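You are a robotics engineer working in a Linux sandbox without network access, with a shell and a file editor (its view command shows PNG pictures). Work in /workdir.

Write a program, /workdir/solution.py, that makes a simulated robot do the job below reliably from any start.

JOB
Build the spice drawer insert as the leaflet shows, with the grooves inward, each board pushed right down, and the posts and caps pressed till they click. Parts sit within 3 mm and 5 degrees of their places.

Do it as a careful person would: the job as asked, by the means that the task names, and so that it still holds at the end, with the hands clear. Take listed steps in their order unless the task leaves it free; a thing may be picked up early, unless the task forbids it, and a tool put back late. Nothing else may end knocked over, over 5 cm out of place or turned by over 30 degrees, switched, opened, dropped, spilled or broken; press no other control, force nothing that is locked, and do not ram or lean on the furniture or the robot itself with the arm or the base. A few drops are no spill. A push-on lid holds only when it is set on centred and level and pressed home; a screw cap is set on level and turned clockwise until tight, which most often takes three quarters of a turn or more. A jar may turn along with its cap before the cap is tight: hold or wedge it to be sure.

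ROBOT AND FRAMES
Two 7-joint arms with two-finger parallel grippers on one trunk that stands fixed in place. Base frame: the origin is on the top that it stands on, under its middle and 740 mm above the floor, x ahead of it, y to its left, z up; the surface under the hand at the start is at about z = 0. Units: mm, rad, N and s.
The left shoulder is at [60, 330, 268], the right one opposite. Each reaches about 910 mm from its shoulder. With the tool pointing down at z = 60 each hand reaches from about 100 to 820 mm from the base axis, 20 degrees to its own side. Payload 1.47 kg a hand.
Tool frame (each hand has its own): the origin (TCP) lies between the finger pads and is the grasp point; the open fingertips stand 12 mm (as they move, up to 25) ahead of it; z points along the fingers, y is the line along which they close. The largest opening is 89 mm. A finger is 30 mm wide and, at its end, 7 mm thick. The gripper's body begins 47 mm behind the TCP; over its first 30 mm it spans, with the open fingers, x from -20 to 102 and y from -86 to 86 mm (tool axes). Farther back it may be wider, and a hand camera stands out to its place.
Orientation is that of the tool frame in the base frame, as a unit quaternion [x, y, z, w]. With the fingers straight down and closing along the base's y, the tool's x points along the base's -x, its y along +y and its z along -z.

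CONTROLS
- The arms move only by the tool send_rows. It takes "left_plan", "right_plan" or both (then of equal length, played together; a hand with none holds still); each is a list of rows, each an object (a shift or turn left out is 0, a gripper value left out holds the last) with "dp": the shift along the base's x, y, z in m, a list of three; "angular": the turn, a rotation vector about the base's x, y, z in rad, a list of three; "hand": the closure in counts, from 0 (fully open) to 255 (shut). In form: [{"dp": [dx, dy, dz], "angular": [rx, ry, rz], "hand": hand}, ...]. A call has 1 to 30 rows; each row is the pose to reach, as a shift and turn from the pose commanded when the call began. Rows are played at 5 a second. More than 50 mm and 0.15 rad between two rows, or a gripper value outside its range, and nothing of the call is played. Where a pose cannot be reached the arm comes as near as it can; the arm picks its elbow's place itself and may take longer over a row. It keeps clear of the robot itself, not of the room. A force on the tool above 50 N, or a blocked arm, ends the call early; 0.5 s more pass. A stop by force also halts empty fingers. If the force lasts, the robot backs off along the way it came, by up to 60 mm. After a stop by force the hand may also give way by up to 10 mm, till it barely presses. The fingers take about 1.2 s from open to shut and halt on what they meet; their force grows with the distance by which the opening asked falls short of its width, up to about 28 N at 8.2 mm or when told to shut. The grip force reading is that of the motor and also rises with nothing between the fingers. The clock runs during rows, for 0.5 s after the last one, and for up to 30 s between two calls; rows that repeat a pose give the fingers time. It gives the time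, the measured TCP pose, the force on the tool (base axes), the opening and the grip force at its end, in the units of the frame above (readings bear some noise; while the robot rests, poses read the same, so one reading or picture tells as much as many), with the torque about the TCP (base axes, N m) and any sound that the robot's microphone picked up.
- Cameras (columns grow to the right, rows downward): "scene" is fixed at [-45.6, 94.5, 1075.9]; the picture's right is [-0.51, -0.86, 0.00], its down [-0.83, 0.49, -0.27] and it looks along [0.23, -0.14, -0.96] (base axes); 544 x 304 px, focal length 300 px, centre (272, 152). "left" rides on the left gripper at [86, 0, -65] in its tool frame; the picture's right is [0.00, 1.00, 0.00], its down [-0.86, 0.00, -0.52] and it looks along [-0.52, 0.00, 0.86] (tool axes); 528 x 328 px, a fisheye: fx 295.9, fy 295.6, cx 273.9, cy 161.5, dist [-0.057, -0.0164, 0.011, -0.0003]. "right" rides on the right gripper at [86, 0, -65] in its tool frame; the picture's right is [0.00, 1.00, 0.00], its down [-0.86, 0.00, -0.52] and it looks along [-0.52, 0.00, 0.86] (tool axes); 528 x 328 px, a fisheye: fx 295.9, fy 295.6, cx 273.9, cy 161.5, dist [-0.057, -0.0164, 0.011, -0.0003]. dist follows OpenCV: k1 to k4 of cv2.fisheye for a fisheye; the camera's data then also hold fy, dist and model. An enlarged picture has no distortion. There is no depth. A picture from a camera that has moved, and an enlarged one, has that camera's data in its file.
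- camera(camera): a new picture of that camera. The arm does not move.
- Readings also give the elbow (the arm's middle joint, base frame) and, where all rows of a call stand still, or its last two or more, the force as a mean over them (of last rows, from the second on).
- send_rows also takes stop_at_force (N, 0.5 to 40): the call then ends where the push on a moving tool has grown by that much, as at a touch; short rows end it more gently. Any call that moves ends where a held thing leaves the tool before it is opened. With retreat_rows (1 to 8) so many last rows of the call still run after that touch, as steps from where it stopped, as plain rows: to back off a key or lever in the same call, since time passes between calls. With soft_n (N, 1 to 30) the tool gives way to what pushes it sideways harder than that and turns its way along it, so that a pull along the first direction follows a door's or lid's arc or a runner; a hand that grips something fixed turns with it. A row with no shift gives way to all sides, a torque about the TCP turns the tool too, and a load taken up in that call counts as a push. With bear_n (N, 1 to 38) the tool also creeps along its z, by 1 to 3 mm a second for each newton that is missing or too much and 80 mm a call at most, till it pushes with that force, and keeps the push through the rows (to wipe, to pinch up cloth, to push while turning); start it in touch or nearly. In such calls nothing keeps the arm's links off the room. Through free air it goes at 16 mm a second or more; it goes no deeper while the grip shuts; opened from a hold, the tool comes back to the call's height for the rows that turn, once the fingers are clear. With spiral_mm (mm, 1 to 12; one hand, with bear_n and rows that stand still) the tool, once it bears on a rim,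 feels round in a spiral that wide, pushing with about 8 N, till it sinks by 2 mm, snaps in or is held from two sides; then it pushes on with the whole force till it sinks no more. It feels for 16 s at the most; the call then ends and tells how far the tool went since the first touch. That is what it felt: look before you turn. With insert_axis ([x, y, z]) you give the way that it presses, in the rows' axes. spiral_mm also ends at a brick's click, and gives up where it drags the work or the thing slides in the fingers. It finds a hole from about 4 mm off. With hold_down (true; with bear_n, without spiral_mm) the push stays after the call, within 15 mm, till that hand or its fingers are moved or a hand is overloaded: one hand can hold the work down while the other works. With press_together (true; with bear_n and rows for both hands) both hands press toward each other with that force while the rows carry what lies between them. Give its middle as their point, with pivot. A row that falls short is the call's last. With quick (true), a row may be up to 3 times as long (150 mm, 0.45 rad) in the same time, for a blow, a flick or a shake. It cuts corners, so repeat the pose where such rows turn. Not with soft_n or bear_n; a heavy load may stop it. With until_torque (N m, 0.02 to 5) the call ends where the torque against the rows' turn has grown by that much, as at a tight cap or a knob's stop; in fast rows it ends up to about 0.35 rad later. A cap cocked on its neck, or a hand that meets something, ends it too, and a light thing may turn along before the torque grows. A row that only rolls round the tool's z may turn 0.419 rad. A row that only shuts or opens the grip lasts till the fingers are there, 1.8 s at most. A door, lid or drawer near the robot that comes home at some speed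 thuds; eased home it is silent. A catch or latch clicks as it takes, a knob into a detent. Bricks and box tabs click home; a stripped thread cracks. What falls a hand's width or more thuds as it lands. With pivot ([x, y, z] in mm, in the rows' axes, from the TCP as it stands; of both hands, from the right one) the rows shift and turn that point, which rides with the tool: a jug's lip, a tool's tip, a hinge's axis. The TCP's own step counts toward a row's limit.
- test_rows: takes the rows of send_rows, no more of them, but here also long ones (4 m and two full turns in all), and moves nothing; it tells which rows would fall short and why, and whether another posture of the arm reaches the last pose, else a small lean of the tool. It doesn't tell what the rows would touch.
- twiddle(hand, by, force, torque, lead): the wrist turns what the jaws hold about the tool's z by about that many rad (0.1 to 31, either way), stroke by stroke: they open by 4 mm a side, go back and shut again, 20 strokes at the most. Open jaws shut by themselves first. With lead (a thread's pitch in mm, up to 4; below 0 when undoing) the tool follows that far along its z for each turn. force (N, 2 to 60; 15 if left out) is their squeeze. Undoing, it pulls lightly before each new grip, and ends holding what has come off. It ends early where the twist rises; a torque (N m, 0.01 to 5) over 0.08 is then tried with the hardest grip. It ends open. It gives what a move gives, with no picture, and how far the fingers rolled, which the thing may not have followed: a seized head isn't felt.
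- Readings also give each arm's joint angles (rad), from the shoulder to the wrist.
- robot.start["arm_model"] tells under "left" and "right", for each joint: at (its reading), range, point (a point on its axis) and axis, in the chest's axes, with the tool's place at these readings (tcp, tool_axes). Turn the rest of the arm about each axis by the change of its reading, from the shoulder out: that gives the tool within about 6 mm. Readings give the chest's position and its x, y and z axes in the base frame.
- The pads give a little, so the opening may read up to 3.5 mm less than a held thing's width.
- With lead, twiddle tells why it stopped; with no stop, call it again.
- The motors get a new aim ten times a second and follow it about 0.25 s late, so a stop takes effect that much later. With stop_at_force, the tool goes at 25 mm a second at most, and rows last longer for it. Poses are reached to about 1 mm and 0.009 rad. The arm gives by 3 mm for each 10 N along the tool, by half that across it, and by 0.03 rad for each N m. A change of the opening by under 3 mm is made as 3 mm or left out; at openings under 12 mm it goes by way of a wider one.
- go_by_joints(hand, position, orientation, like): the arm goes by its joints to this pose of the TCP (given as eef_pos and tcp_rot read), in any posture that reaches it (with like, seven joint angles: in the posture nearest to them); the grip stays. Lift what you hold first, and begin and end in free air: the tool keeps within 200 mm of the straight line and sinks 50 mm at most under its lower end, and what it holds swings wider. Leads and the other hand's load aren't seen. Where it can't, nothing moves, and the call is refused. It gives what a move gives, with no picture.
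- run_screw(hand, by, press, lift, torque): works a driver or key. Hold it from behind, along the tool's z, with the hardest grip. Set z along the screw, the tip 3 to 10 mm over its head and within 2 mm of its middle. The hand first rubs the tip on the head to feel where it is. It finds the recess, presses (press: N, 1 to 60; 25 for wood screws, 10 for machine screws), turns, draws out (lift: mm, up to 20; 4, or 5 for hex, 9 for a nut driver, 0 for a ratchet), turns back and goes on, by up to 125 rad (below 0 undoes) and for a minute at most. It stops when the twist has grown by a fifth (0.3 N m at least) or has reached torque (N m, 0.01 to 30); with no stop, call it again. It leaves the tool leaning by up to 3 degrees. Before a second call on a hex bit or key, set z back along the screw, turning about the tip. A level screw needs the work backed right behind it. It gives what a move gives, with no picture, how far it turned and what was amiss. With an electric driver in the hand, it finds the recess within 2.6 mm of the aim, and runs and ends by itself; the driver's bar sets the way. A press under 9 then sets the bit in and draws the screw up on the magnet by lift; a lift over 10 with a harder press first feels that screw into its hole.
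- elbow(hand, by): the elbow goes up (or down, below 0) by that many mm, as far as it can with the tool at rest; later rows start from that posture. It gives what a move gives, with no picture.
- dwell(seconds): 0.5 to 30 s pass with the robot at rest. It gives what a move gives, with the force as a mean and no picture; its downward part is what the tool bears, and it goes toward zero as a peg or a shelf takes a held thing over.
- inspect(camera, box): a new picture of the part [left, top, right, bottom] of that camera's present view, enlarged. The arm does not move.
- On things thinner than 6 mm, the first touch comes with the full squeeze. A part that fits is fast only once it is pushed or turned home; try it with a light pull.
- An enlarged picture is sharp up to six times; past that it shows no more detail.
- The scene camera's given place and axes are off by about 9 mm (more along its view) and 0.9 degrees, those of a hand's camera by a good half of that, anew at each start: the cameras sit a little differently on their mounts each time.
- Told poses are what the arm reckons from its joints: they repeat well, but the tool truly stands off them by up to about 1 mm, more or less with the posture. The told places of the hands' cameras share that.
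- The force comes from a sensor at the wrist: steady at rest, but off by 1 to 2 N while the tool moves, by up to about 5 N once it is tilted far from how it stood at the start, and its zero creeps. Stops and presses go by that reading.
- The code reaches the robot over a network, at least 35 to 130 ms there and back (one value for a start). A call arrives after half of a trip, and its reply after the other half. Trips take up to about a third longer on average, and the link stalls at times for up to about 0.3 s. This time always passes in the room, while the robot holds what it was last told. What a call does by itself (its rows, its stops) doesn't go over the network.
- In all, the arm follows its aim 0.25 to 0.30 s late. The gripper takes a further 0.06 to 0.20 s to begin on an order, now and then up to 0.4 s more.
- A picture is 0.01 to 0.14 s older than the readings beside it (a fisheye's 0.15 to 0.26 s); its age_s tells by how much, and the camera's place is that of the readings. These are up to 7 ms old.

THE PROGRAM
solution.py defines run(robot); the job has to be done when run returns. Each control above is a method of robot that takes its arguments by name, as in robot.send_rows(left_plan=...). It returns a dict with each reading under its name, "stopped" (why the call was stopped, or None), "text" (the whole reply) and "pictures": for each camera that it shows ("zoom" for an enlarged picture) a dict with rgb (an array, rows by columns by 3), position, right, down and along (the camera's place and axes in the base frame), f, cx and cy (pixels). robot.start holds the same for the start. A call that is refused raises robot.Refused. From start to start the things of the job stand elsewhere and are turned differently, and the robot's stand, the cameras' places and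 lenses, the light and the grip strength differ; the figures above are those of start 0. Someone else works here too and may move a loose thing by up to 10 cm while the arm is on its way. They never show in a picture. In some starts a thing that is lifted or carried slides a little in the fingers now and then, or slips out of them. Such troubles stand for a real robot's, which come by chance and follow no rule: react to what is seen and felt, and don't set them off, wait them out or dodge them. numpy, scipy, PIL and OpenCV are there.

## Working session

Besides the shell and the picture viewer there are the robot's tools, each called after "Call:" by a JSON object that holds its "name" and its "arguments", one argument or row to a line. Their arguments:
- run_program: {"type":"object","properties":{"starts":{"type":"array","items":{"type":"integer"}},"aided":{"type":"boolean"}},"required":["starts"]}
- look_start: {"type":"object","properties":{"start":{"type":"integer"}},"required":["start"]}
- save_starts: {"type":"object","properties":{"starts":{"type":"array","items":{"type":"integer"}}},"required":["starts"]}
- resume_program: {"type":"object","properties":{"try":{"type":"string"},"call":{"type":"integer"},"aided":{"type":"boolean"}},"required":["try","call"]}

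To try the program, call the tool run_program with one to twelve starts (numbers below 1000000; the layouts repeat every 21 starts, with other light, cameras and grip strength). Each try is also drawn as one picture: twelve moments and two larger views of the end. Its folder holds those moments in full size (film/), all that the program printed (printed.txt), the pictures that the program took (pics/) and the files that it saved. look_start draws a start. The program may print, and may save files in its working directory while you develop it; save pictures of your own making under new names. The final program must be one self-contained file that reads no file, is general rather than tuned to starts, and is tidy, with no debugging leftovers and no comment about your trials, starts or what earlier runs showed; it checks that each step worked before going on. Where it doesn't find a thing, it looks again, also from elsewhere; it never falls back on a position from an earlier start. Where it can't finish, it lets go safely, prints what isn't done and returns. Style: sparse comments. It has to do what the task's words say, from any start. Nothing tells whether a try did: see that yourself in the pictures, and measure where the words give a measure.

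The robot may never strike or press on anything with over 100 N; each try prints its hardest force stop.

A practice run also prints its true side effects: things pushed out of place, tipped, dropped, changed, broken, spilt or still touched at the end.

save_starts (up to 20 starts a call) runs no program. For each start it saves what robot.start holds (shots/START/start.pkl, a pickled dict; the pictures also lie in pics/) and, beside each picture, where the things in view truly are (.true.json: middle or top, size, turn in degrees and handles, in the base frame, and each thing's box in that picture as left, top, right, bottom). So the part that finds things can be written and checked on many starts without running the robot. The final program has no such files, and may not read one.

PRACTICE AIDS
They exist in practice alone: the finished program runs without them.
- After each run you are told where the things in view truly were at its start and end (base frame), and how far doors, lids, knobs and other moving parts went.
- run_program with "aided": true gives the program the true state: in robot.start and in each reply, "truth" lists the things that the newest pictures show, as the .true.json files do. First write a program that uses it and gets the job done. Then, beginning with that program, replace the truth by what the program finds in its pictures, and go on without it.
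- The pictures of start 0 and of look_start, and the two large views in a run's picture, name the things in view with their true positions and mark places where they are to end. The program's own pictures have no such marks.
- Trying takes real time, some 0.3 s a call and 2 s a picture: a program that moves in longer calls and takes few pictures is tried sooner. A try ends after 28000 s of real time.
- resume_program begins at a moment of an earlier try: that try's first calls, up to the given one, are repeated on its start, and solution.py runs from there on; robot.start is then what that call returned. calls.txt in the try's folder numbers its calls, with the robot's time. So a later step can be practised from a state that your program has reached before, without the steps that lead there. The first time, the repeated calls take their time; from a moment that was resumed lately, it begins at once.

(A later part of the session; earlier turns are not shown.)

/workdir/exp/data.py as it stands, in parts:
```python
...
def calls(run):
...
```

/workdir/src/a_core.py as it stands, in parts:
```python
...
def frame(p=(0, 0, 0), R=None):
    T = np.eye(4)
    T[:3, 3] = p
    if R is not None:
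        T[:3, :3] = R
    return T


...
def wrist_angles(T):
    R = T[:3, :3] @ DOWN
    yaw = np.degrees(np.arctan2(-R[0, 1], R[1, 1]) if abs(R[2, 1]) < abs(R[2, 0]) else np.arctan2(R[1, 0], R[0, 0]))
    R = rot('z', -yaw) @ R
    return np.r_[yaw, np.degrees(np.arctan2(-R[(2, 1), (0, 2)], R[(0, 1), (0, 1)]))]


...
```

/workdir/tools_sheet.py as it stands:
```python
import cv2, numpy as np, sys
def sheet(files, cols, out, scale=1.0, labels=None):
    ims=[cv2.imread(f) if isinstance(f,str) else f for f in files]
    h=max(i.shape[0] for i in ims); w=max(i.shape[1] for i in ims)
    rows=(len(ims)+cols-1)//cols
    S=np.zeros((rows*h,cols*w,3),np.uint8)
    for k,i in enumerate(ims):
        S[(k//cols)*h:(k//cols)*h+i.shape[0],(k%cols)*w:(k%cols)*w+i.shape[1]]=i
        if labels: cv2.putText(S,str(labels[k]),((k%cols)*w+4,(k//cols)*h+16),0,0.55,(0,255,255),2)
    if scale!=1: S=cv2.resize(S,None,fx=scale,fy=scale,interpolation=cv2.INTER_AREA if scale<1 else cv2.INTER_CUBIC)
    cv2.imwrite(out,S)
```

```bash
cd /workdir && cat src/b_see.py; cat sub.py lg.sh ar.sh rs.sh; ls runs | tail -40
```

```text
# ---------------------------------------------------------------- pictures

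class Camera:
    """What is learnt about a hand camera: how it sits on its mount and how it shows the table's colour."""

    def __init__(self):
        self.mount = np.zeros(6)
        self.table = None


class View:
    """A hand camera's picture, with the tool pose that it was taken from."""

    def __init__(self, pic, camera, width):
        self.rgb = np.asarray(pic['rgb'], np.float32)
        u, _, v = np.linalg.svd(np.array([pic['right'], pic['down'], pic['along']], float).T)
        self.told = frame(pic['position'], u @ v)
        self.tool = self.told @ inv(LENS)
        self.dist = pic.get('dist') if pic.get('model') == 'fisheye' else None
        self.f = np.array([pic['f'], pic.get('fy') or pic['f']], float)
        self.c = np.array([pic['cx'], pic['cy']], float) - (0.0 if self.dist is None else 0.45)
        self.size = np.array(self.rgb.shape[1::-1])
        self.blockers = posed(self.tool, finger_boxes(width))
        self.camera, self.maps, self.smalls = camera, {}, None
        if camera.table is None:
            camera.table = self.table_colour()

    @property
    def cam(self):
        return self.told @ twist(self.camera.mount)

    @property
    def eye(self):
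        return self.cam[:3, 3]

    def px(self, P, cam=None):
        cam = self.cam if cam is None else cam
        q = (np.asarray(P, float) - cam[:3, 3]) @ cam[:3, :3]
        if self.dist is None:
            return self.c + self.f * q[..., :2] / np.maximum(q[..., 2:], 1e-3)
        r = np.maximum(np.hypot(q[..., 0], q[..., 1]), 1e-9)
        a = np.minimum(np.arctan2(r, q[..., 2]), 1.5)
        k, a2 = self.dist, a * a
        a = a * (1 + a2 * (k[0] + a2 * (k[1] + a2 * (k[2] + a2 * k[3]))))
        return self.c + self.f * q[..., :2] * (a / r)[..., None]

    def inside(self, uv, margin=1.0):
        ok = ((uv >= margin) & (uv <= self.size - 1 - margin)).all(-1)
        return ok if self.dist is None else ok & (norm(uv - self.c) < 285 - margin)

    def shows(self, P, margin=1.0, grow=2.0):
        P = np.asarray(P, float)
        return self.inside(self.px(P), margin) & ~hidden(self.eye, P, self.blockers, grow)

    def sample(self, image, uv):
        shape = uv.shape[:-1]
        uv = uv.reshape(-1, 2).astype(np.float32)
        n = len(uv)
        uv = np.concatenate([uv, np.zeros((1024 - n % 1024, 2), np.float32)]).reshape(-1, 1024, 2)
        out = cv2.remap(image, uv, None, cv2.INTER_LINEAR, borderMode=cv2.BORDER_REPLICATE)
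        return out.reshape((-1,) + image.shape[2:])[:n].reshape(shape + image.shape[2:])

    def mean(self, kind, P):
        """The mean of a map over those of the points that show."""
        P = np.asarray(P, float).reshape(-1, 3)
        P = P[self.shows(P)]
        return float(self.sample(self[kind], self.px(P)).mean()) if len(P) else np.nan

    def table_colour(self):
        P = grid((0, 600, -700, 380), 8.0, 0.0)
        c = np.log(self.sample(cv2.blur(self.rgb, (3, 3)), self.px(P))[self.shows(P)] + 2)
        c = c[c[:, 1] > np.percentile(c[:, 1], 25)]
        red = c[:, 0] - c[:, 1]
        return np.exp(np.median(c[np.abs(red - np.percentile(red, 15)) < 0.06], 0)).astype(np.float32)

    def __getitem__(self, kind):
        """A map of the picture, with the colours taken relative to the table's."""
        if not self.maps:
            rel = (self.rgb + 2) / self.camera.table
            r, g, b = np.log(cv2.GaussianBlur(rel, (0, 0), 0.7 if self.dist is not None else 1.5)).transpose(2, 0, 1)
            wood, grey = ramp(r - b, 0.14, 0.32), ramp((r + b) / 2 - g, 0.05, 0.14)
            table = (1 - wood) * (1 - grey)
            level = np.median(g[table > 0.8]) if (table > 0.8).mean() > 0.05 else 0.0
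            dark, redness = ramp(level - g, 0.35, 0.7), r - g - 0.2 * (g - level)
            r, g, b = (rel / np.exp(level)).transpose(2, 0, 1)
            self.maps = dict(wood=wood, table=table, metal=grey * (1 - wood) * (1 - dark), black=grey * (1 - wood) * dark,
                             bright=0.55 * r + 0.35 * g + 0.1 * b, timber=r - 0.75 * b, steel=3 * (b - 0.85 * g),
                             shade=-(r + g + b) / 3, pale=wood * (1 - dark), redness=redness, colour=np.dstack([r, g, b]))
        return np.ascontiguousarray(self.maps[kind], np.float32)


def ramp(x, lo, hi):
    return np.clip((x - lo) / (hi - lo), 0, 1)


def grid(area, res, z):
    x, y = np.meshgrid(np.arange(area[0], area[1], res), np.arange(area[2], area[3], res))
    return np.stack([x, y, np.full_like(x, z)], -1)


def around(T, r):
    return T[0, 3] - r, T[0, 3] + r, T[1, 3] - r, T[1, 3] + r


def rect(a, b, x=0.0, y=0.0):
    return np.array([(x - a, y - b), (x + a, y - b), (x + a, y + b), (x - a, y + b)], float)


def disc(r, n=24):
    a = np.arange(n) * 2 * np.pi / n
    return r * np.c_[np.cos(a), np.sin(a)]


def stencil(polygons, yaw, res, half):
    size = 2 * half + 1
    fine = np.zeros((4 * size, 4 * size), np.uint8)
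    for p in polygons:
        uv = 4 * (p @ rot('z', yaw)[:2, :2].T / res + half) + 1.5
        cv2.fillPoly(fine, [np.round(16 * uv).astype(np.int32)], 255, shift=4)
    return cv2.resize(fine, (size, size), interpolation=cv2.INTER_AREA).astype(np.float32) / 255


def match(image, seen, P, cores, rims, yaws, apart, count=1):
    """Places on a level grid where the image is high within all cores and low in all rims, as (score, pose)."""
    res = P[0, 1, 0] - P[0, 0, 0]
    half = int(max(norm(p).max() for p in cores + rims) / res) + 1
    seen = seen.astype(np.float32)
    best, turn = np.full(seen.shape, -1.0), np.zeros(seen.shape)

    def mean(kernel, unseen):
        weight = cv2.filter2D(seen, -1, kernel / kernel.sum(), borderType=cv2.BORDER_CONSTANT)
        total = cv2.filter2D(image * seen, -1, kernel / kernel.sum(), borderType=cv2.BORDER_CONSTANT)
        return np.where(weight > 0.5, total / np.maximum(weight, 0.5), unseen)

    for yaw in yaws:
        outside = 1 - stencil(cores, yaw, res, half)
        score = (np.min([mean(stencil([p], yaw, res, half), -9) for p in cores], 0)
                 - np.max([mean(stencil([p], yaw, res, half) * outside, 9) for p in rims], 0))
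        turn, best = np.where(score > best, yaw, turn), np.maximum(score, best)
    found = []
    for _ in range(count):
        k = np.unravel_index(best.argmax(), best.shape)
        if best[k] > 0:
            found.append((float(best[k]), flat(P[k][0], P[k][1], turn[k], P[k][2])))
        best[norm(P[..., :2] - P[k][:2]) < apart] = -1
    return found


def scan(view, kind, area, res, z, *args):
    P = grid(area, res, z)
    return match(view.sample(view[kind], view.px(P)), view.shows(P), P, *args)


class Outline:
    """Points on a thing's edges, with the edge's direction and the side on which the picture is higher."""

    def __init__(self, kind):
        self.kind = kind
        self.P, self.along, self.high = np.zeros((3, 0, 3))

    def line(self, a, b, high, step, trim=0.0):
        a, b = np.array(a, float), np.array(b, float)
        length = norm(b - a)
        n = max(1, round((length - 2 * trim) / step))
        t = trim + (np.arange(n) + 0.5) * (length - 2 * trim) / n
        along = np.tile((b - a) / length, (n, 1))
        self.P = np.r_[self.P, a + t[:, None] * along]
        self.along, self.high = np.r_[self.along, along], np.r_[self.high, np.tile(high, (n, 1))]
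        return self

    def loop(self, polygon, z, step, sign=1, trim=0.0, skip=()):
        """The edges of a level, anticlockwise polygon; the picture is higher inside it if the sign is positive."""
        for k, (a, b) in enumerate(zip(polygon, np.roll(polygon, -1, 0))):
            if k not in skip:
                self.line((*a, z), (*b, z), sign * np.array([a[1] - b[1], b[0] - a[0], 0]) / norm(b - a), step, trim)
        return self


def silhouette(kind, corners, eye):
    """The outline of a convex body as seen from the eye; the picture is higher inside it."""
    middle = corners.mean(0)
    axes = np.linalg.svd((middle - eye)[None])[2]
    q = (corners - eye) @ axes.T
    rim = corners[cv2.convexHull((q[:, 1:] / q[:, :1]).astype(np.float32), returnPoints=False)[:, 0]]
    outline = Outline(kind)
    for a, b in zip(rim, np.roll(rim, -1, 0)):
        n = np.cross(b - a, a - eye)
        outline.line(a, b, n * np.sign(n @ (middle - a)) / norm(n), 1.5)
    return outline


def find_edges(view, outline, T, reach, blockers=()):
    """Looks for each edge point within reach (mm) of its expected place.

    Gives the points tried, which of them were found, where in the picture, the normals there and pixels per mm.
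    """
    P = apply(T, outline.P)
    uv = view.px(P)
    tried = np.flatnonzero(view.shows(P, 4, 1.0) & ~hidden(view.eye, P, blockers, 0.8))
    P, uv = P[tried], uv[tried]
    t = view.px(P + 0.1 * outline.along[tried] @ T[:3, :3].T) - uv
    t /= norm(t)[:, None] + 1e-9
    n = np.c_[-t[:, 1], t[:, 0]]
    scale = ((view.px(P + 0.1 * outline.high[tried] @ T[:3, :3].T) - uv) * n).sum(1) / 0.1
    n, scale = n * np.sign(scale)[:, None], np.abs(scale)
    radius = np.clip(reach * scale, 1.5, 45)
    s = np.arange(-radius.max(initial=2) - 4, radius.max(initial=2) + 4, 0.5)
    xy = uv[:, None, None] + s[:, None, None] * n[:, None, None] + np.arange(-2.0, 3)[:, None] * t[:, None, None]
    slope = 2 * gaussian_filter1d(view.sample(view[outline.kind], xy).mean(2), 2 if view.dist is not None else 3, 1, order=1)
    slope = norm(slope) if outline.kind == 'colour' else slope
    peak = (slope >= np.roll(slope, 1, 1)) & (slope >= np.roll(slope, -1, 1)) & (np.abs(s) <= radius[:, None])
    k = (peak * np.sqrt(np.maximum(slope, 0)) * (1 - 0.5 * (s / radius[:, None]) ** 2)).argmax(1).clip(1, len(s) - 2)
    i = np.arange(len(k))
    a, b, c = slope[i, k - 1], slope[i, k], slope[i, k + 1]
    at = uv + n * (s[k] + 0.25 * np.clip((a - c) / np.minimum(a - 2 * b + c, -1e-9), -1, 1))[:, None]
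    return tried, peak[i, k] & (b > 0.012) & view.inside(at, 2), at, n, scale


def fit(views, outline, T, free, reaches, blockers=(), camera=None):
    """Moves a thing (and the mount of a camera, if given) until its edges meet those in the pictures.

    The free motions are indices into its own shift and turn. Gives the pose and the share of edge points that agree.
    """
    free, share = list(free), 0.0
    for reach in reaches:
        seen = [(view, *find_edges(view, outline, T, reach, blockers)) for view in views]
        if sum(ok.sum() for _, _, ok, *_ in seen) < 8:
            return T, 0.0

        def placed(x):
            v = np.zeros(6)
            v[free] = x[:len(free)]
            return T @ twist(v)

        def misses(x):
            out, Q = [], apply(placed(x), outline.P)
            for view, tried, ok, at, n, scale in seen:
                cam = view.told @ twist(x[-6:]) if camera else view.cam
                miss = ((view.px(Q[tried[ok]], cam) - at[ok]) * n[ok]).sum(1)
                out.append(miss / np.maximum(0.25 * reach * scale[ok], 0.4))
            return np.concatenate(out)

        x = np.r_[np.zeros(len(free)), camera.mount if camera else []]
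        prior = np.r_[np.where(np.array(free) < 3, 0.5 / reach, 0.007), MOUNT_PRIOR if camera else []] ** 2
        miss = misses(x)
        J = np.stack([(misses(x + step) - miss) / 0.01 for step in 0.01 * np.eye(len(x))], 1)
        for k in range(8):
            Jw = J / (1 + (miss / max(1, 4 - k)) ** 2)[:, None]
            x = x - np.linalg.solve(Jw.T @ J + np.diag(prior), Jw.T @ miss + prior * x)
            miss = misses(x)
        T = placed(x)
        if camera:
            camera.mount = x[-6:]
        share = (np.abs(miss) < 2).sum() / sum(len(tried) for _, tried, *_ in seen)
    return T, share


def sub(f,a,b,n=1):
    f='/workdir/src/'+f; s=open(f).read(); assert s.count(a)==n,(f,a,s.count(a)); open(f,'w').write(s.replace(a,b))
def block(f,a,b,new):
    f='/workdir/src/'+f; s=open(f).read(); assert s.count(a)==1,(f,a,s.count(a)); i=s.index(a); j=s.index(b,i) if b else len(s); open(f,'w').write(s[:i]+new+s[j:])
A,B,C,D,E,F='a_core.py b_see.py c_parts.py d_arm.py e_room.py f_job.py'.split()
#!/bin/bash
# lg.sh run [grep -v pattern]   (run may be a glob)
for d in /workdir/runs/$1/; do echo "== $(basename $d)"; grep -E '^[0-9]+ [0-9]+s' $d/log.txt | grep -vE "${2:-XXXX}" | grep -v 'as far as the arm can: row 1$' | sed -E 's/array//g; s/ +/ /g' | cut -c1-200; done
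#!/bin/bash
# ar.sh run pattern before after [count]: log lines around a pattern
./lg.sh $1 "${6:-XXXX}" | grep -m${5:-1} -B$3 -A$4 -E "$2" | sed -E 's/^([0-9]+) [0-9]+s /\1 /; s/\(\(/(/; s/\)\)/)/' | cut -c1-130
#!/bin/bash
# rs.sh rundir callno [extra.py]: build a solution that resumes at a checkpoint
cd /workdir; echo "RESUME='$(cat runs/$1/ck_$2.txt)'" > tmp/resume.py; ./mk.sh $3 tmp/resume.py
029_start4
029_start5
029_start6
029_start7
029_start8
029_start9
030_start11
031_start11
032_start0
032_start10
032_start13
032_start14
032_start15
032_start16
032_start17
032_start18
032_start19
032_start5
032_start7
032_start9
033_start1
033_start11
033_start12
033_start17
033_start18
033_start19
033_start2
033_start3
033_start4
033_start6
033_start8
033_start9
034_start12
035_start12
036_start1
036_start2
036_start3
036_start4
036_start6
036_start8
```

```bash
cd /workdir && for r in runs/032_* runs/033_*; do n=$(grep -c 'stuck on its way' $r/log.txt); [ $n -gt 0 ] && echo -n "$(basename $r):$n "; done; echo; cat runs/03[23]_*/log.txt | grep SETBACK | sed -E 's/^[0-9]+ [0-9]+s //' | sort | uniq -c | sort -rn; ./ar.sh 032_start7 'stuck on its way' 14 0 2 'track|held|in hand|align'; ./ar.sh '033_start1*' 'stuck on its way' 7 0 4 'track|held|in hand|align'
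```

```text
032_start13:8 032_start16:2 032_start18:1 032_start5:1 032_start9:1 033_start6:1 
     11 SETBACK no short divider can be taken
     11 SETBACK a short divider stuck on its way down
     10 SETBACK no post can be taken
     10 SETBACK a long divider was let go
      9 SETBACK a short side was let go
      8 SETBACK no cap can be taken
      8 SETBACK a long side is not home
      7 SETBACK a post slipped out of the fingers
      5 SETBACK a short divider was let go
      4 SETBACK there is no clear way
      4 SETBACK the fingers did not close on a post
      3 SETBACK a short divider slipped out of the fingers
      3 SETBACK a long side was let go
      3 SETBACK a long divider stuck on its way down
      2 SETBACK the fingers did not close on a cap
      2 SETBACK stopped in row 12 (left hand): the arm was blocked (arm near the robot's body); the commanded pose is now the measured one
      2 SETBACK a short side slipped out of the fingers
      2 SETBACK a post met something above its seat
      2 SETBACK a post is not where it was
      2 SETBACK a long side slipped out of the fingers
      1 SETBACK no short side can be taken
      1 SETBACK a post did not go in
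      1 SETBACK a board did not enter its grooves
```

```bash
cd /workdir && for r in 032_start5 032_start9 032_start18 033_start6; do echo == $r; ./ar.sh $r 'stuck on its way' 9 0 1 'track|held|in hand|align'; done; echo; ./ar.sh 032_start13 'stuck on its way' 7 0 3 'track|held|in hand|align';  echo; ./ar.sh 032_start16 'stuck on its way' 7 0 3 'track|held|in hand|align'
```

```text
== 032_start5
799 probe 1 [ -1.2 0. 0. 6. -12. ]
804 abut [ 4.8 0. 0. 6. -12. ] [ 2.87 0.46 -0.1 ]
810 probe -1 [2.4 0. 0. 6. 0. ]
811 lower 38.9 [ 0.2 -0.6 -2.1] [0.09 0.11 0. ] False
812 lower 38.8 [-0.4 -0.2 -0.3] [ 0.06 0.03 -0.02] False
813 lower 38.7 [-0.3 -0.4 0.5] [ 0.04 0.07 -0.01] False
814 press 101.4 [-2.4 -1.5 5.4] False
815 press 101.3 [-4.6 -2.5 10.7] False
816 press 101.2 [-5.9 -3.1 13.2] False
816 SETBACK a short divider stuck on its way down
== 032_start9
589 probe 1 [ -1.2 0. 0. 6. -12. ]
594 abut [ 4.8 0. 0. 6. -12. ] [ 2.83 0.46 -1. ]
600 probe -1 [2.4 0. 0. 6. 0. ]
601 lower 37.5 [-1. 2.1 -4.4] [-0.08 -0.02 0.01] False
602 lower 37.5 [-1. 0.3 -0.1] [-0.04 0.02 -0.01] False
603 lower 37.2 [-0.7 0.4 -0.7] [-0.07 -0.05 -0.03] False
604 press 99.4 [-2.6 -1.1 5.4] False
605 press 99.3 [-5.5 0.9 10.4] False
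606 press 99.1 [-6.4 0.3 13.2] False
606 SETBACK a long divider stuck on its way down
== 032_start18
835 probe 1 [ -1.2 0. 0. 6. -12. ]
837 abut [ 1.2 0. 0. 6. -12. ] [ 1.53 -0.38 -0.6 ]
843 probe -1 [-1.2 0. 0. 6. 0. ]
844 lower 24.6 [-1.1 -1. -0.2] [ 0.11 -0.04 0. ] False
845 lower 24.6 [-0.4 -1. -0.6] [ 0.15 -0.01 -0.01] False
846 lower 24.6 [-0.5 -1.1 -0.5] [ 0.14 -0.04 0. ] False
847 press 88.0 [-3.1 -1.6 4.7] False
848 press 87.9 [-6.2 -2.4 10.4] False
849 press 87.9 [-7.2 -2.9 13.1] False
849 SETBACK a short divider stuck on its way down
== 033_start6
782 probe 1 [ -1.2 0. 0. 6. -12. ]
788 abut [ 6. 0. 0. 6. -12.] [ 2.89 0.28 -0.6 ]
794 probe -1 [3.6 0. 0. 6. 0. ]
795 lower 39.2 [ 1.2 1.3 -0.7] [-0.07 0.04 0.02] False
796 lower 39.0 [ 1.2 0.7 -0.1] [-0.11 0.06 0.01] False
797 lower 38.9 [1. 0.5 0.3] [-0.1 0.08 0.02] False
798 press 101.9 [ 0.8 -0.1 4.6] False
799 press 101.8 [-3.1 -2.8 10.7] False
800 press 101.7 [-2.3 -2.6 12.1] False
800 SETBACK a long divider stuck on its way down

591 lower 39.2 [ 0.8 0.1 -0.8] [-0.04 -0.01 -0.02] False
592 lower 39.0 [ 0.6 0. -0.2] [-0.04 0.03 -0.03] False
593 lower 39.0 [0.5 0.1 0.3] [-0.03 0.01 -0.02] False
594 press 102.3 [0.1 1.5 3.9] False
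595 press 102.2 [-4. 0.2 9.7] False
596 press 102.1 [-3.1 -0.9 11.4] False
597 press 102.0 [-4.1 -1.6 14.1] False
597 SETBACK a long divider stuck on its way down
--
932 probe -1 [-2.4 0. 0. 6. 0. ]
933 lower 25.6 [-0.5 -0.9 0.9] [ 0.04 -0.01 0.02] False
934 lower 25.6 [ 0.1 -0.7 0.7] [ 0.07 -0.03 0.01] False
935 lower 25.8 [ 0.5 -0.8 0.7] [0.11 0.04 0.01] False
936 press 88.0 [ 0.3 -1.9 4.7] False
937 press 88.0 [-1.7 -2.9 10.1] False
938 press 88.0 [-2.9 -2.9 12.6] False
938 SETBACK a short divider stuck on its way down
--
972 probe -1 [-1.2 0. 0. 6. 0. ]
973 lower 25.6 [-0.3 -0.9 0.9] [ 0.07 -0.03 -0.01] False
974 lower 25.5 [ 0. -1.1 0.7] [ 0.12 -0.03 0.02] False
975 lower 25.5 [ 0. -0.8 1.2] [ 0.09 -0.04 0. ] False
976 press 87.8 [-2. -1.8 6. ] False
977 press 87.8 [-2.7 -2.7 10.6] False
978 press 87.4 [-3.6 -3.3 13.5] False
978 SETBACK a short divider stuck on its way down

774 probe -1 [2.4 0. 0. 6. 0. ]
775 lower 39.1 [-0.8 -1.6 -1.5] [ 0.04 0.01 -0.01] False
776 lower 39.0 [-0.4 -1.2 -0.4] [ 0.1 0. -0.02] False
777 lower 38.4 [-0.2 -0.9 -1.9] [ 0.01 -0.02 -0.04] False
778 press 101.4 [-1.5 -1.1 2.3] False
779 press 101.3 [-3. -2.7 7.1] False
780 press 101.2 [-4.9 -4.2 12.4] False
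780 SETBACK a short divider stuck on its way down
--
820 probe -1 [2.4 0. 0. 6. 0. ]
821 lower 38.7 [-2. -1.9 -3.3] [ 0.1 0.1 -0.05] False
822 lower 38.4 [-0.2 -1.8 -1.2] [ 0.17 0.01 -0.05] False
823 lower 38.2 [-0.3 -1.1 -0.7] [ 0.14 0.02 -0.06] False
824 press 101.0 [-4.8 -3.2 5.7] False
825 press 100.9 [-4.9 -4.4 9.9] False
826 press 100.7 [-5.8 -5.2 12.3] False
826 SETBACK a short divider stuck on its way down
```

```bash
cd /workdir && sed -n 1,60p exp/data.py; cat runs/032_*/log.txt | awk '/STEP/{k=$5" "$6} /abut/{gsub(/\[/,"");print k, $4}' | sort | uniq -c
```

```text
import sys,glob,pickle,time,os
sys.path.insert(0,'/workdir')
for _f in sorted(glob.glob('/workdir/src/*.py')): exec(compile(open(_f).read(),_f,'exec'))
from tools_sheet import sheet
np.set_printoptions(precision=2, suppress=True, linewidth=220)
def calls(run):
    f=open(run+'/calls.pkl','rb'); out=[]
    while True:
        try: c=pickle.load(f)
        except Exception: return out
        if c[0]=='skip': out+=[out[0]]*c[1]; continue
        if isinstance(c[2],dict):
            if 'left_grip_width' in c[2]: last=c[2]
            else: c[2].update({k:v for k,v in last.items() if k.startswith(('left_','right_'))})
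        out.append(c)
def pic(p): return dict(p,rgb=cv2.imdecode(p['rgb'],1))
def view_of(c,cams):
    n,kw,r=c; cam=kw['camera']; p=r['pictures'].get('zoom') or r['pictures'][cam]
    v=View(pic(p),cams[cam],r[cam+'_grip_width']); v.name=cam; v.truth=r.get('truth'); return v
TAGS='Rcal0 Rcal1 Rcal2 Rcal3 Rcal4 Rlong Rshort Rcap0 Rcap1 Lpost0 Lpost1 Lcal0 Lcal1 Lcal2'.split()
def survey(i):
    cs=calls(f'/workdir/runs/01{2 if i<10 else 3}_start{i}'); out={}; k=-1; cams={'left':Camera(),'right':Camera()}
    for c in cs:
        if c[0]=='camera': k+=1; out[TAGS[k]]=view_of(c,cams); out[TAGS[k]].zooms=[]
        if c[0]=='inspect': out[TAGS[k]].zooms.append(view_of(c,cams))
    return out
def truth(V,name):
    out={}
    for v in V.values():
        for t in v.truth:
            if t['name']==name: out[tuple(t['centre'])]=t
    return list(out.values())
def ortho(v,x0,x1,y0,y1,res,z=0,image=None):
    X,Y=np.meshgrid(np.arange(x1,x0,-res),np.arange(y1,y0,-res),indexing='ij')
    P=np.stack([X,Y,0*X+z],-1); uv=v.px(P)
    return v.sample(v.rgb if image is None else image,uv),v.inside(uv)&~hidden(v.eye,P,v.blockers,2),P
def bgr(im): return np.ascontiguousarray(np.clip(im,0,255).astype(np.uint8)[...,::-1])
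def draw(v,outline,T,scale=1,im=None,col=(0,0,255)):
    if im is None: im=cv2.resize(bgr(v.rgb),None,fx=scale,fy=scale,interpolation=cv2.INTER_CUBIC)
    for u in v.px(apply(T,outline.P)):
        if np.abs(u).max()<3000: cv2.circle(im,tuple(np.round(((u+.5)*scale-.5)*16).astype(int)),12,col,-1,cv2.LINE_AA,4)
    return im
def rectified(v,T,w,h,res,tick=1,gain=1.0):
    """picture on plane z=0 of frame T; x right, y up"""
    X,Y=np.meshgrid(np.arange(-w,w,res)+res/2,np.arange(h,-h,-res)-res/2)
    P=apply(T,np.stack([X,Y,0*X],-1)); im=bgr(v.sample(v.rgb,v.px(P))*gain)
    H,W=im.shape[:2]
    for k in range(-int(w),int(w)+1,tick):
        x=int(round((k+w)/res)); cv2.line(im,(x,H-1),(x,H-(14 if k%5==0 else 6)),(0,255,255) if k else (0,0,255),1)
    for k in range(-int(h),int(h)+1,tick):
        y=int(round((h-k)/res)); cv2.line(im,(0,y),(14 if k%5==0 else 6,y),(0,255,255) if k else (0,0,255),1)
    return im
def profile(v,T,a,b,half=0.5,kind='bright',res=0.05):
    a,b=np.array(a,float),np.array(b,float); L=norm(b-a); u=(b-a)/L; n=np.cross(u,(0,0,1))
    s=np.arange(0,L,res); P=a+s[:,None,None]*u+np.linspace(-half,half,9)[:,None]*n
    y=v.sample(v[kind],v.px(apply(T,P))).mean(1); d=gaussian_filter1d(y,3,order=1)/res
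    pk=[k for k in range(1,len(s)-1) if abs(d[k])>=abs(d[k-1]) and abs(d[k])>abs(d[k+1]) and abs(d[k])>0.15*np.abs(d).max()]
    return [(round(float((a+s[k]*u)@u),2),round(float(d[k]),2)) for k in pk]
def log(*a,**k): pass
def records(run):
      1 long divider -1.2
      2 long divider 1.2
      2 long divider 2.4
      6 long divider 3.6
      8 long divider 4.8
      3 long divider 6.
      4 long side 1.2
     14 long side 2.4
      3 long side 3.6
      6 short divider 0.
      2 short divider 1.2
      3 short divider 2.4
      8 short divider 3.6
     18 short divider 4.8
      2 short divider 6.
      1 short side -0.4
      1 short side -1.2
      2 short side 0.
      1 short side 0.4
      6 short side 1.2
      6 short side 2.4
      6 short side 3.6
```

```bash
cd /workdir && cat > tmp/q.py <<'E'
import sys; sys.path.insert(0,'exp')
from data import *
for run,a,b in (('032_start5',808,817),('032_start9',598,607),('033_start6',792,801),('032_start18',842,850),('032_start13',589,598)):
    cs=calls('runs/'+run); print(run)
    for n in range(a,b):
        name,kw,r=cs[n]
        if name!='send_rows': continue
        h='left' if 'left_plan' in kw else 'right'
        R=Rotation.from_quat(r[h+'_tcp_rot']).as_matrix()
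        print(n,np.array(r[h+'_eef_pos']),'F',np.array(r[h+'_ft_force'])@R,'T',np.array(r[h+'_wrist_torque'])@R,'lean',wrist_angles(frame(R=R)), (r['stopped'] or '')[:60])
E
python tmp/q.py
```

```text
032_start5
808 [ 305.  -171.7  114.8] F [-0.08  0.21  0.2 ] T [ 0.07 -0.01  0.03] lean [173.01   1.93  -0.35] 
809 [ 306.2 -172.1  113.8] F [-0.56 -0.43  0.39] T [0.08 0.08 0.07] lean [172.89   0.8   -0.05] 
810 [ 306.6 -171.8  112.4] F [-0.24  0.53  0.2 ] T [0.08 0.03 0.01] lean [172.89   0.33  -0.25] 
811 [ 306.8 -171.8  101.7] F [0.27 0.58 2.1 ] T [ 0.08 -0.12  0.  ] lean [172.89   0.09  -0.35] stopped in row 4 (right hand): the force on the tool changed
812 [ 306.8 -171.7  101.6] F [-0.37  0.25  0.3 ] T [ 0.06 -0.04  0.02] lean [172.89   0.09  -0.35] stopped in row 3 (right hand): the force on the tool changed
813 [ 306.8 -171.7  101.5] F [-0.25  0.43 -0.5 ] T [ 0.03 -0.07  0.01] lean [172.89   0.09  -0.35] stopped in row 2 (right hand): the force on the tool changed
814 [ 306.9 -171.6  101.5] F [-2.19  1.76 -5.41] T [-0.01 -0.12  0.01] lean [172.89   0.1   -0.24] 
815 [ 306.9 -171.5  101.4] F [ -4.24   3.03 -10.71] T [-0.08 -0.17  0.03] lean [172.89   0.11  -0.12] 
816 [ 306.9 -171.4  101.3] F [ -5.45   3.78 -13.22] T [-0.09 -0.18  0.03] lean [172.89   0.11  -0.12] 
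032_start9
598 [ 286.3 -199.7  114.5] F [ 0.65 -0.13  0.61] T [-0.01 -0.1  -0.02] lean [-74.72   1.08  -0.1 ] 
599 [ 286.2 -199.8  113.3] F [0.51 0.04 0.4 ] T [-0.   -0.07  0.  ] lean [-74.72   0.5   -0.1 ] 
600 [ 286.1 -198.8  112.3] F [0.65 0.28 0.1 ] T [ 0.06 -0.11 -0.02] lean [-74.73   0.02  -0.16] 
601 [ 285.  -198.3  100.1] F [ 2.31 -0.41  4.39] T [ 0.   -0.08 -0.01] lean [-74.73  -0.32  -0.04] stopped in row 5 (right hand): the force on the tool changed
602 [ 285.5 -198.2  100.1] F [ 0.55 -0.89  0.11] T [ 0.03 -0.03  0.01] lean [-74.79  -0.03  -0.41] stopped in row 2 (right hand): the force on the tool changed
603 [ 285.3 -198.3   99.8] F [ 0.57 -0.57  0.7 ] T [-0.03 -0.08  0.03] lean [-74.79  -0.23  -0.11] stopped in row 2 (right hand): the force on the tool changed
604 [ 285.4 -198.2   99.7] F [-0.4  -2.82 -5.39] T [ 0.06 -0.12  0.03] lean [-74.79  -0.21  -0.27] 
605 [ 285.6 -198.2   99.6] F [  2.27  -5.12 -10.38] T [ 0.11 -0.19  0.08] lean [-74.79  -0.21  -0.27] 
606 [ 285.7 -198.1   99.4] F [  1.91  -6.16 -13.18] T [ 0.15 -0.23  0.08] lean [-74.89  -0.21  -0.27] 
033_start6
792 [ 279.2 -186.7  115.2] F [-0.09  0.11  0.3 ] T [ 0.01  0.02 -0.02] lean [-97.54   1.13  -0.07] 
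793 [ 280.1 -186.2  114. ] F [-0.01 -0.    0.5 ] T [0.03 0.02 0.  ] lean [-97.54   0.74   0.19] 
794 [ 279.6 -185.2  112.8] F [0.34 0.26 0.8 ] T [ 0.04 -0.03 -0.02] lean [-97.54  -0.    -0.  ] 
795 [ 280.1 -184.5  102.4] F [1.45 1.01 0.7 ] T [ 0.03 -0.07 -0.02] lean [-97.7   -0.24   0.1 ] stopped in row 4 (right hand): the force on the tool changed
796 [ 280.1 -184.5  102.2] F [0.85 1.1  0.1 ] T [ 0.04 -0.12 -0.01] lean [-97.7   -0.08   0.09] stopped in row 2 (right hand): the force on the tool changed
797 [ 280.  -184.6  102.1] F [ 0.63  0.92 -0.3 ] T [ 0.07 -0.11 -0.02] lean [-97.7   -0.08   0.09] stopped in row 2 (right hand): the force on the tool changed
798 [ 279.9 -184.6  102.1] F [ 0.    0.83 -4.6 ] T [ 0.04 -0.13 -0.01] lean [-97.7   -0.06   0.25] 
799 [ 280.1 -184.6  102. ] F [ -3.21  -2.7  -10.69] T [ 0.17 -0.13 -0.01] lean [-97.54  -0.16   0.01] 
800 [ 280.1 -184.6  101.9] F [ -2.9   -1.92 -12.1 ] T [ 0.13 -0.17 -0.01] lean [-97.54  -0.08   0.09] 
032_start18
842 [ 315.9 -245.1  113.6] F [-0.08  0.6   1.2 ] T [0.1  0.01 0.  ] lean [175.76   1.15   0.07] 
843 [ 316.  -244.9  112.4] F [0.16 0.79 1.  ] T [ 0.12 -0.01 -0.01] lean [175.76   0.11  -0.  ] 
844 [ 315.6 -245.2   88.1] F [-1.02  1.08  0.2 ] T [0.11 0.03 0.  ] lean [175.76   0.11  -0.  ] stopped in row 7 (right hand): the force on the tool changed
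845 [ 315.6 -245.2   88.1] F [-0.33  1.03  0.6 ] T [ 0.15 -0.    0.01] lean [175.76   0.11  -0.  ] stopped in row 2 (right hand): the force on the tool changed
846 [ 315.6 -245.2   88.1] F [-0.42  1.13  0.5 ] T [0.14 0.03 0.  ] lean [175.76   0.11  -0.  ] stopped in row 2 (right hand): the force on the tool changed
847 [ 315.6 -245.1   88.1] F [-2.95  1.82 -4.71] T [0.1  0.04 0.02] lean [175.76   0.23  -0.01] 
848 [ 315.6 -245.    88. ] F [ -5.96   2.87 -10.42] T [0.06 0.06 0.04] lean [175.76   0.23   0.11] 
849 [ 315.6 -244.9   88. ] F [ -6.91   3.45 -13.12] T [0.08 0.   0.05] lean [175.76   0.23   0.11] 
032_start13
589 [ 279.6 -183.5  114.4] F [-0.41 -0.09  0.4 ] T [-0.02  0.07 -0.01] lean [-90.97   0.57   0.08] 
590 [ 279.7 -182.3  113.3] F [-0.2  0.   0.5] T [-0.01  0.04 -0.01] lean [-90.97   0.08   0.08] 
591 [ 280.1 -181.8  102.7] F [0.12 0.8  0.8 ] T [-0.01 -0.04  0.02] lean [-91.13  -0.08   0.08] stopped in row 4 (right hand): the force on the tool changed
592 [ 280.1 -181.9  102.5] F [0.01 0.6  0.2 ] T [ 0.03 -0.04  0.03] lean [-91.13  -0.08   0.08] stopped in row 3 (right hand): the force on the tool changed
593 [ 280.1 -181.9  102.5] F [ 0.11  0.5  -0.3 ] T [ 0.01 -0.03  0.02] lean [-91.13  -0.08   0.08] stopped in row 2 (right hand): the force on the tool changed
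594 [ 280.  -181.9  102.5] F [ 1.5   0.09 -3.9 ] T [ 0.03 -0.1   0.04] lean [-91.13  -0.08   0.24] 
595 [ 280.3 -181.9  102.4] F [ 0.09 -4.   -9.7 ] T [ 0.17 -0.05  0.03] lean [-91.13  -0.16   0.  ] 
596 [ 280.2 -181.9  102.3] F [ -0.98  -3.03 -11.41] T [ 0.13 -0.1   0.03] lean [-91.13  -0.08   0.24] 
597 [ 280.3 -181.9  102.2] F [ -1.7   -4.05 -14.1 ] T [ 0.17 -0.11  0.03] lean [-91.13  -0.08   0.08] 
```

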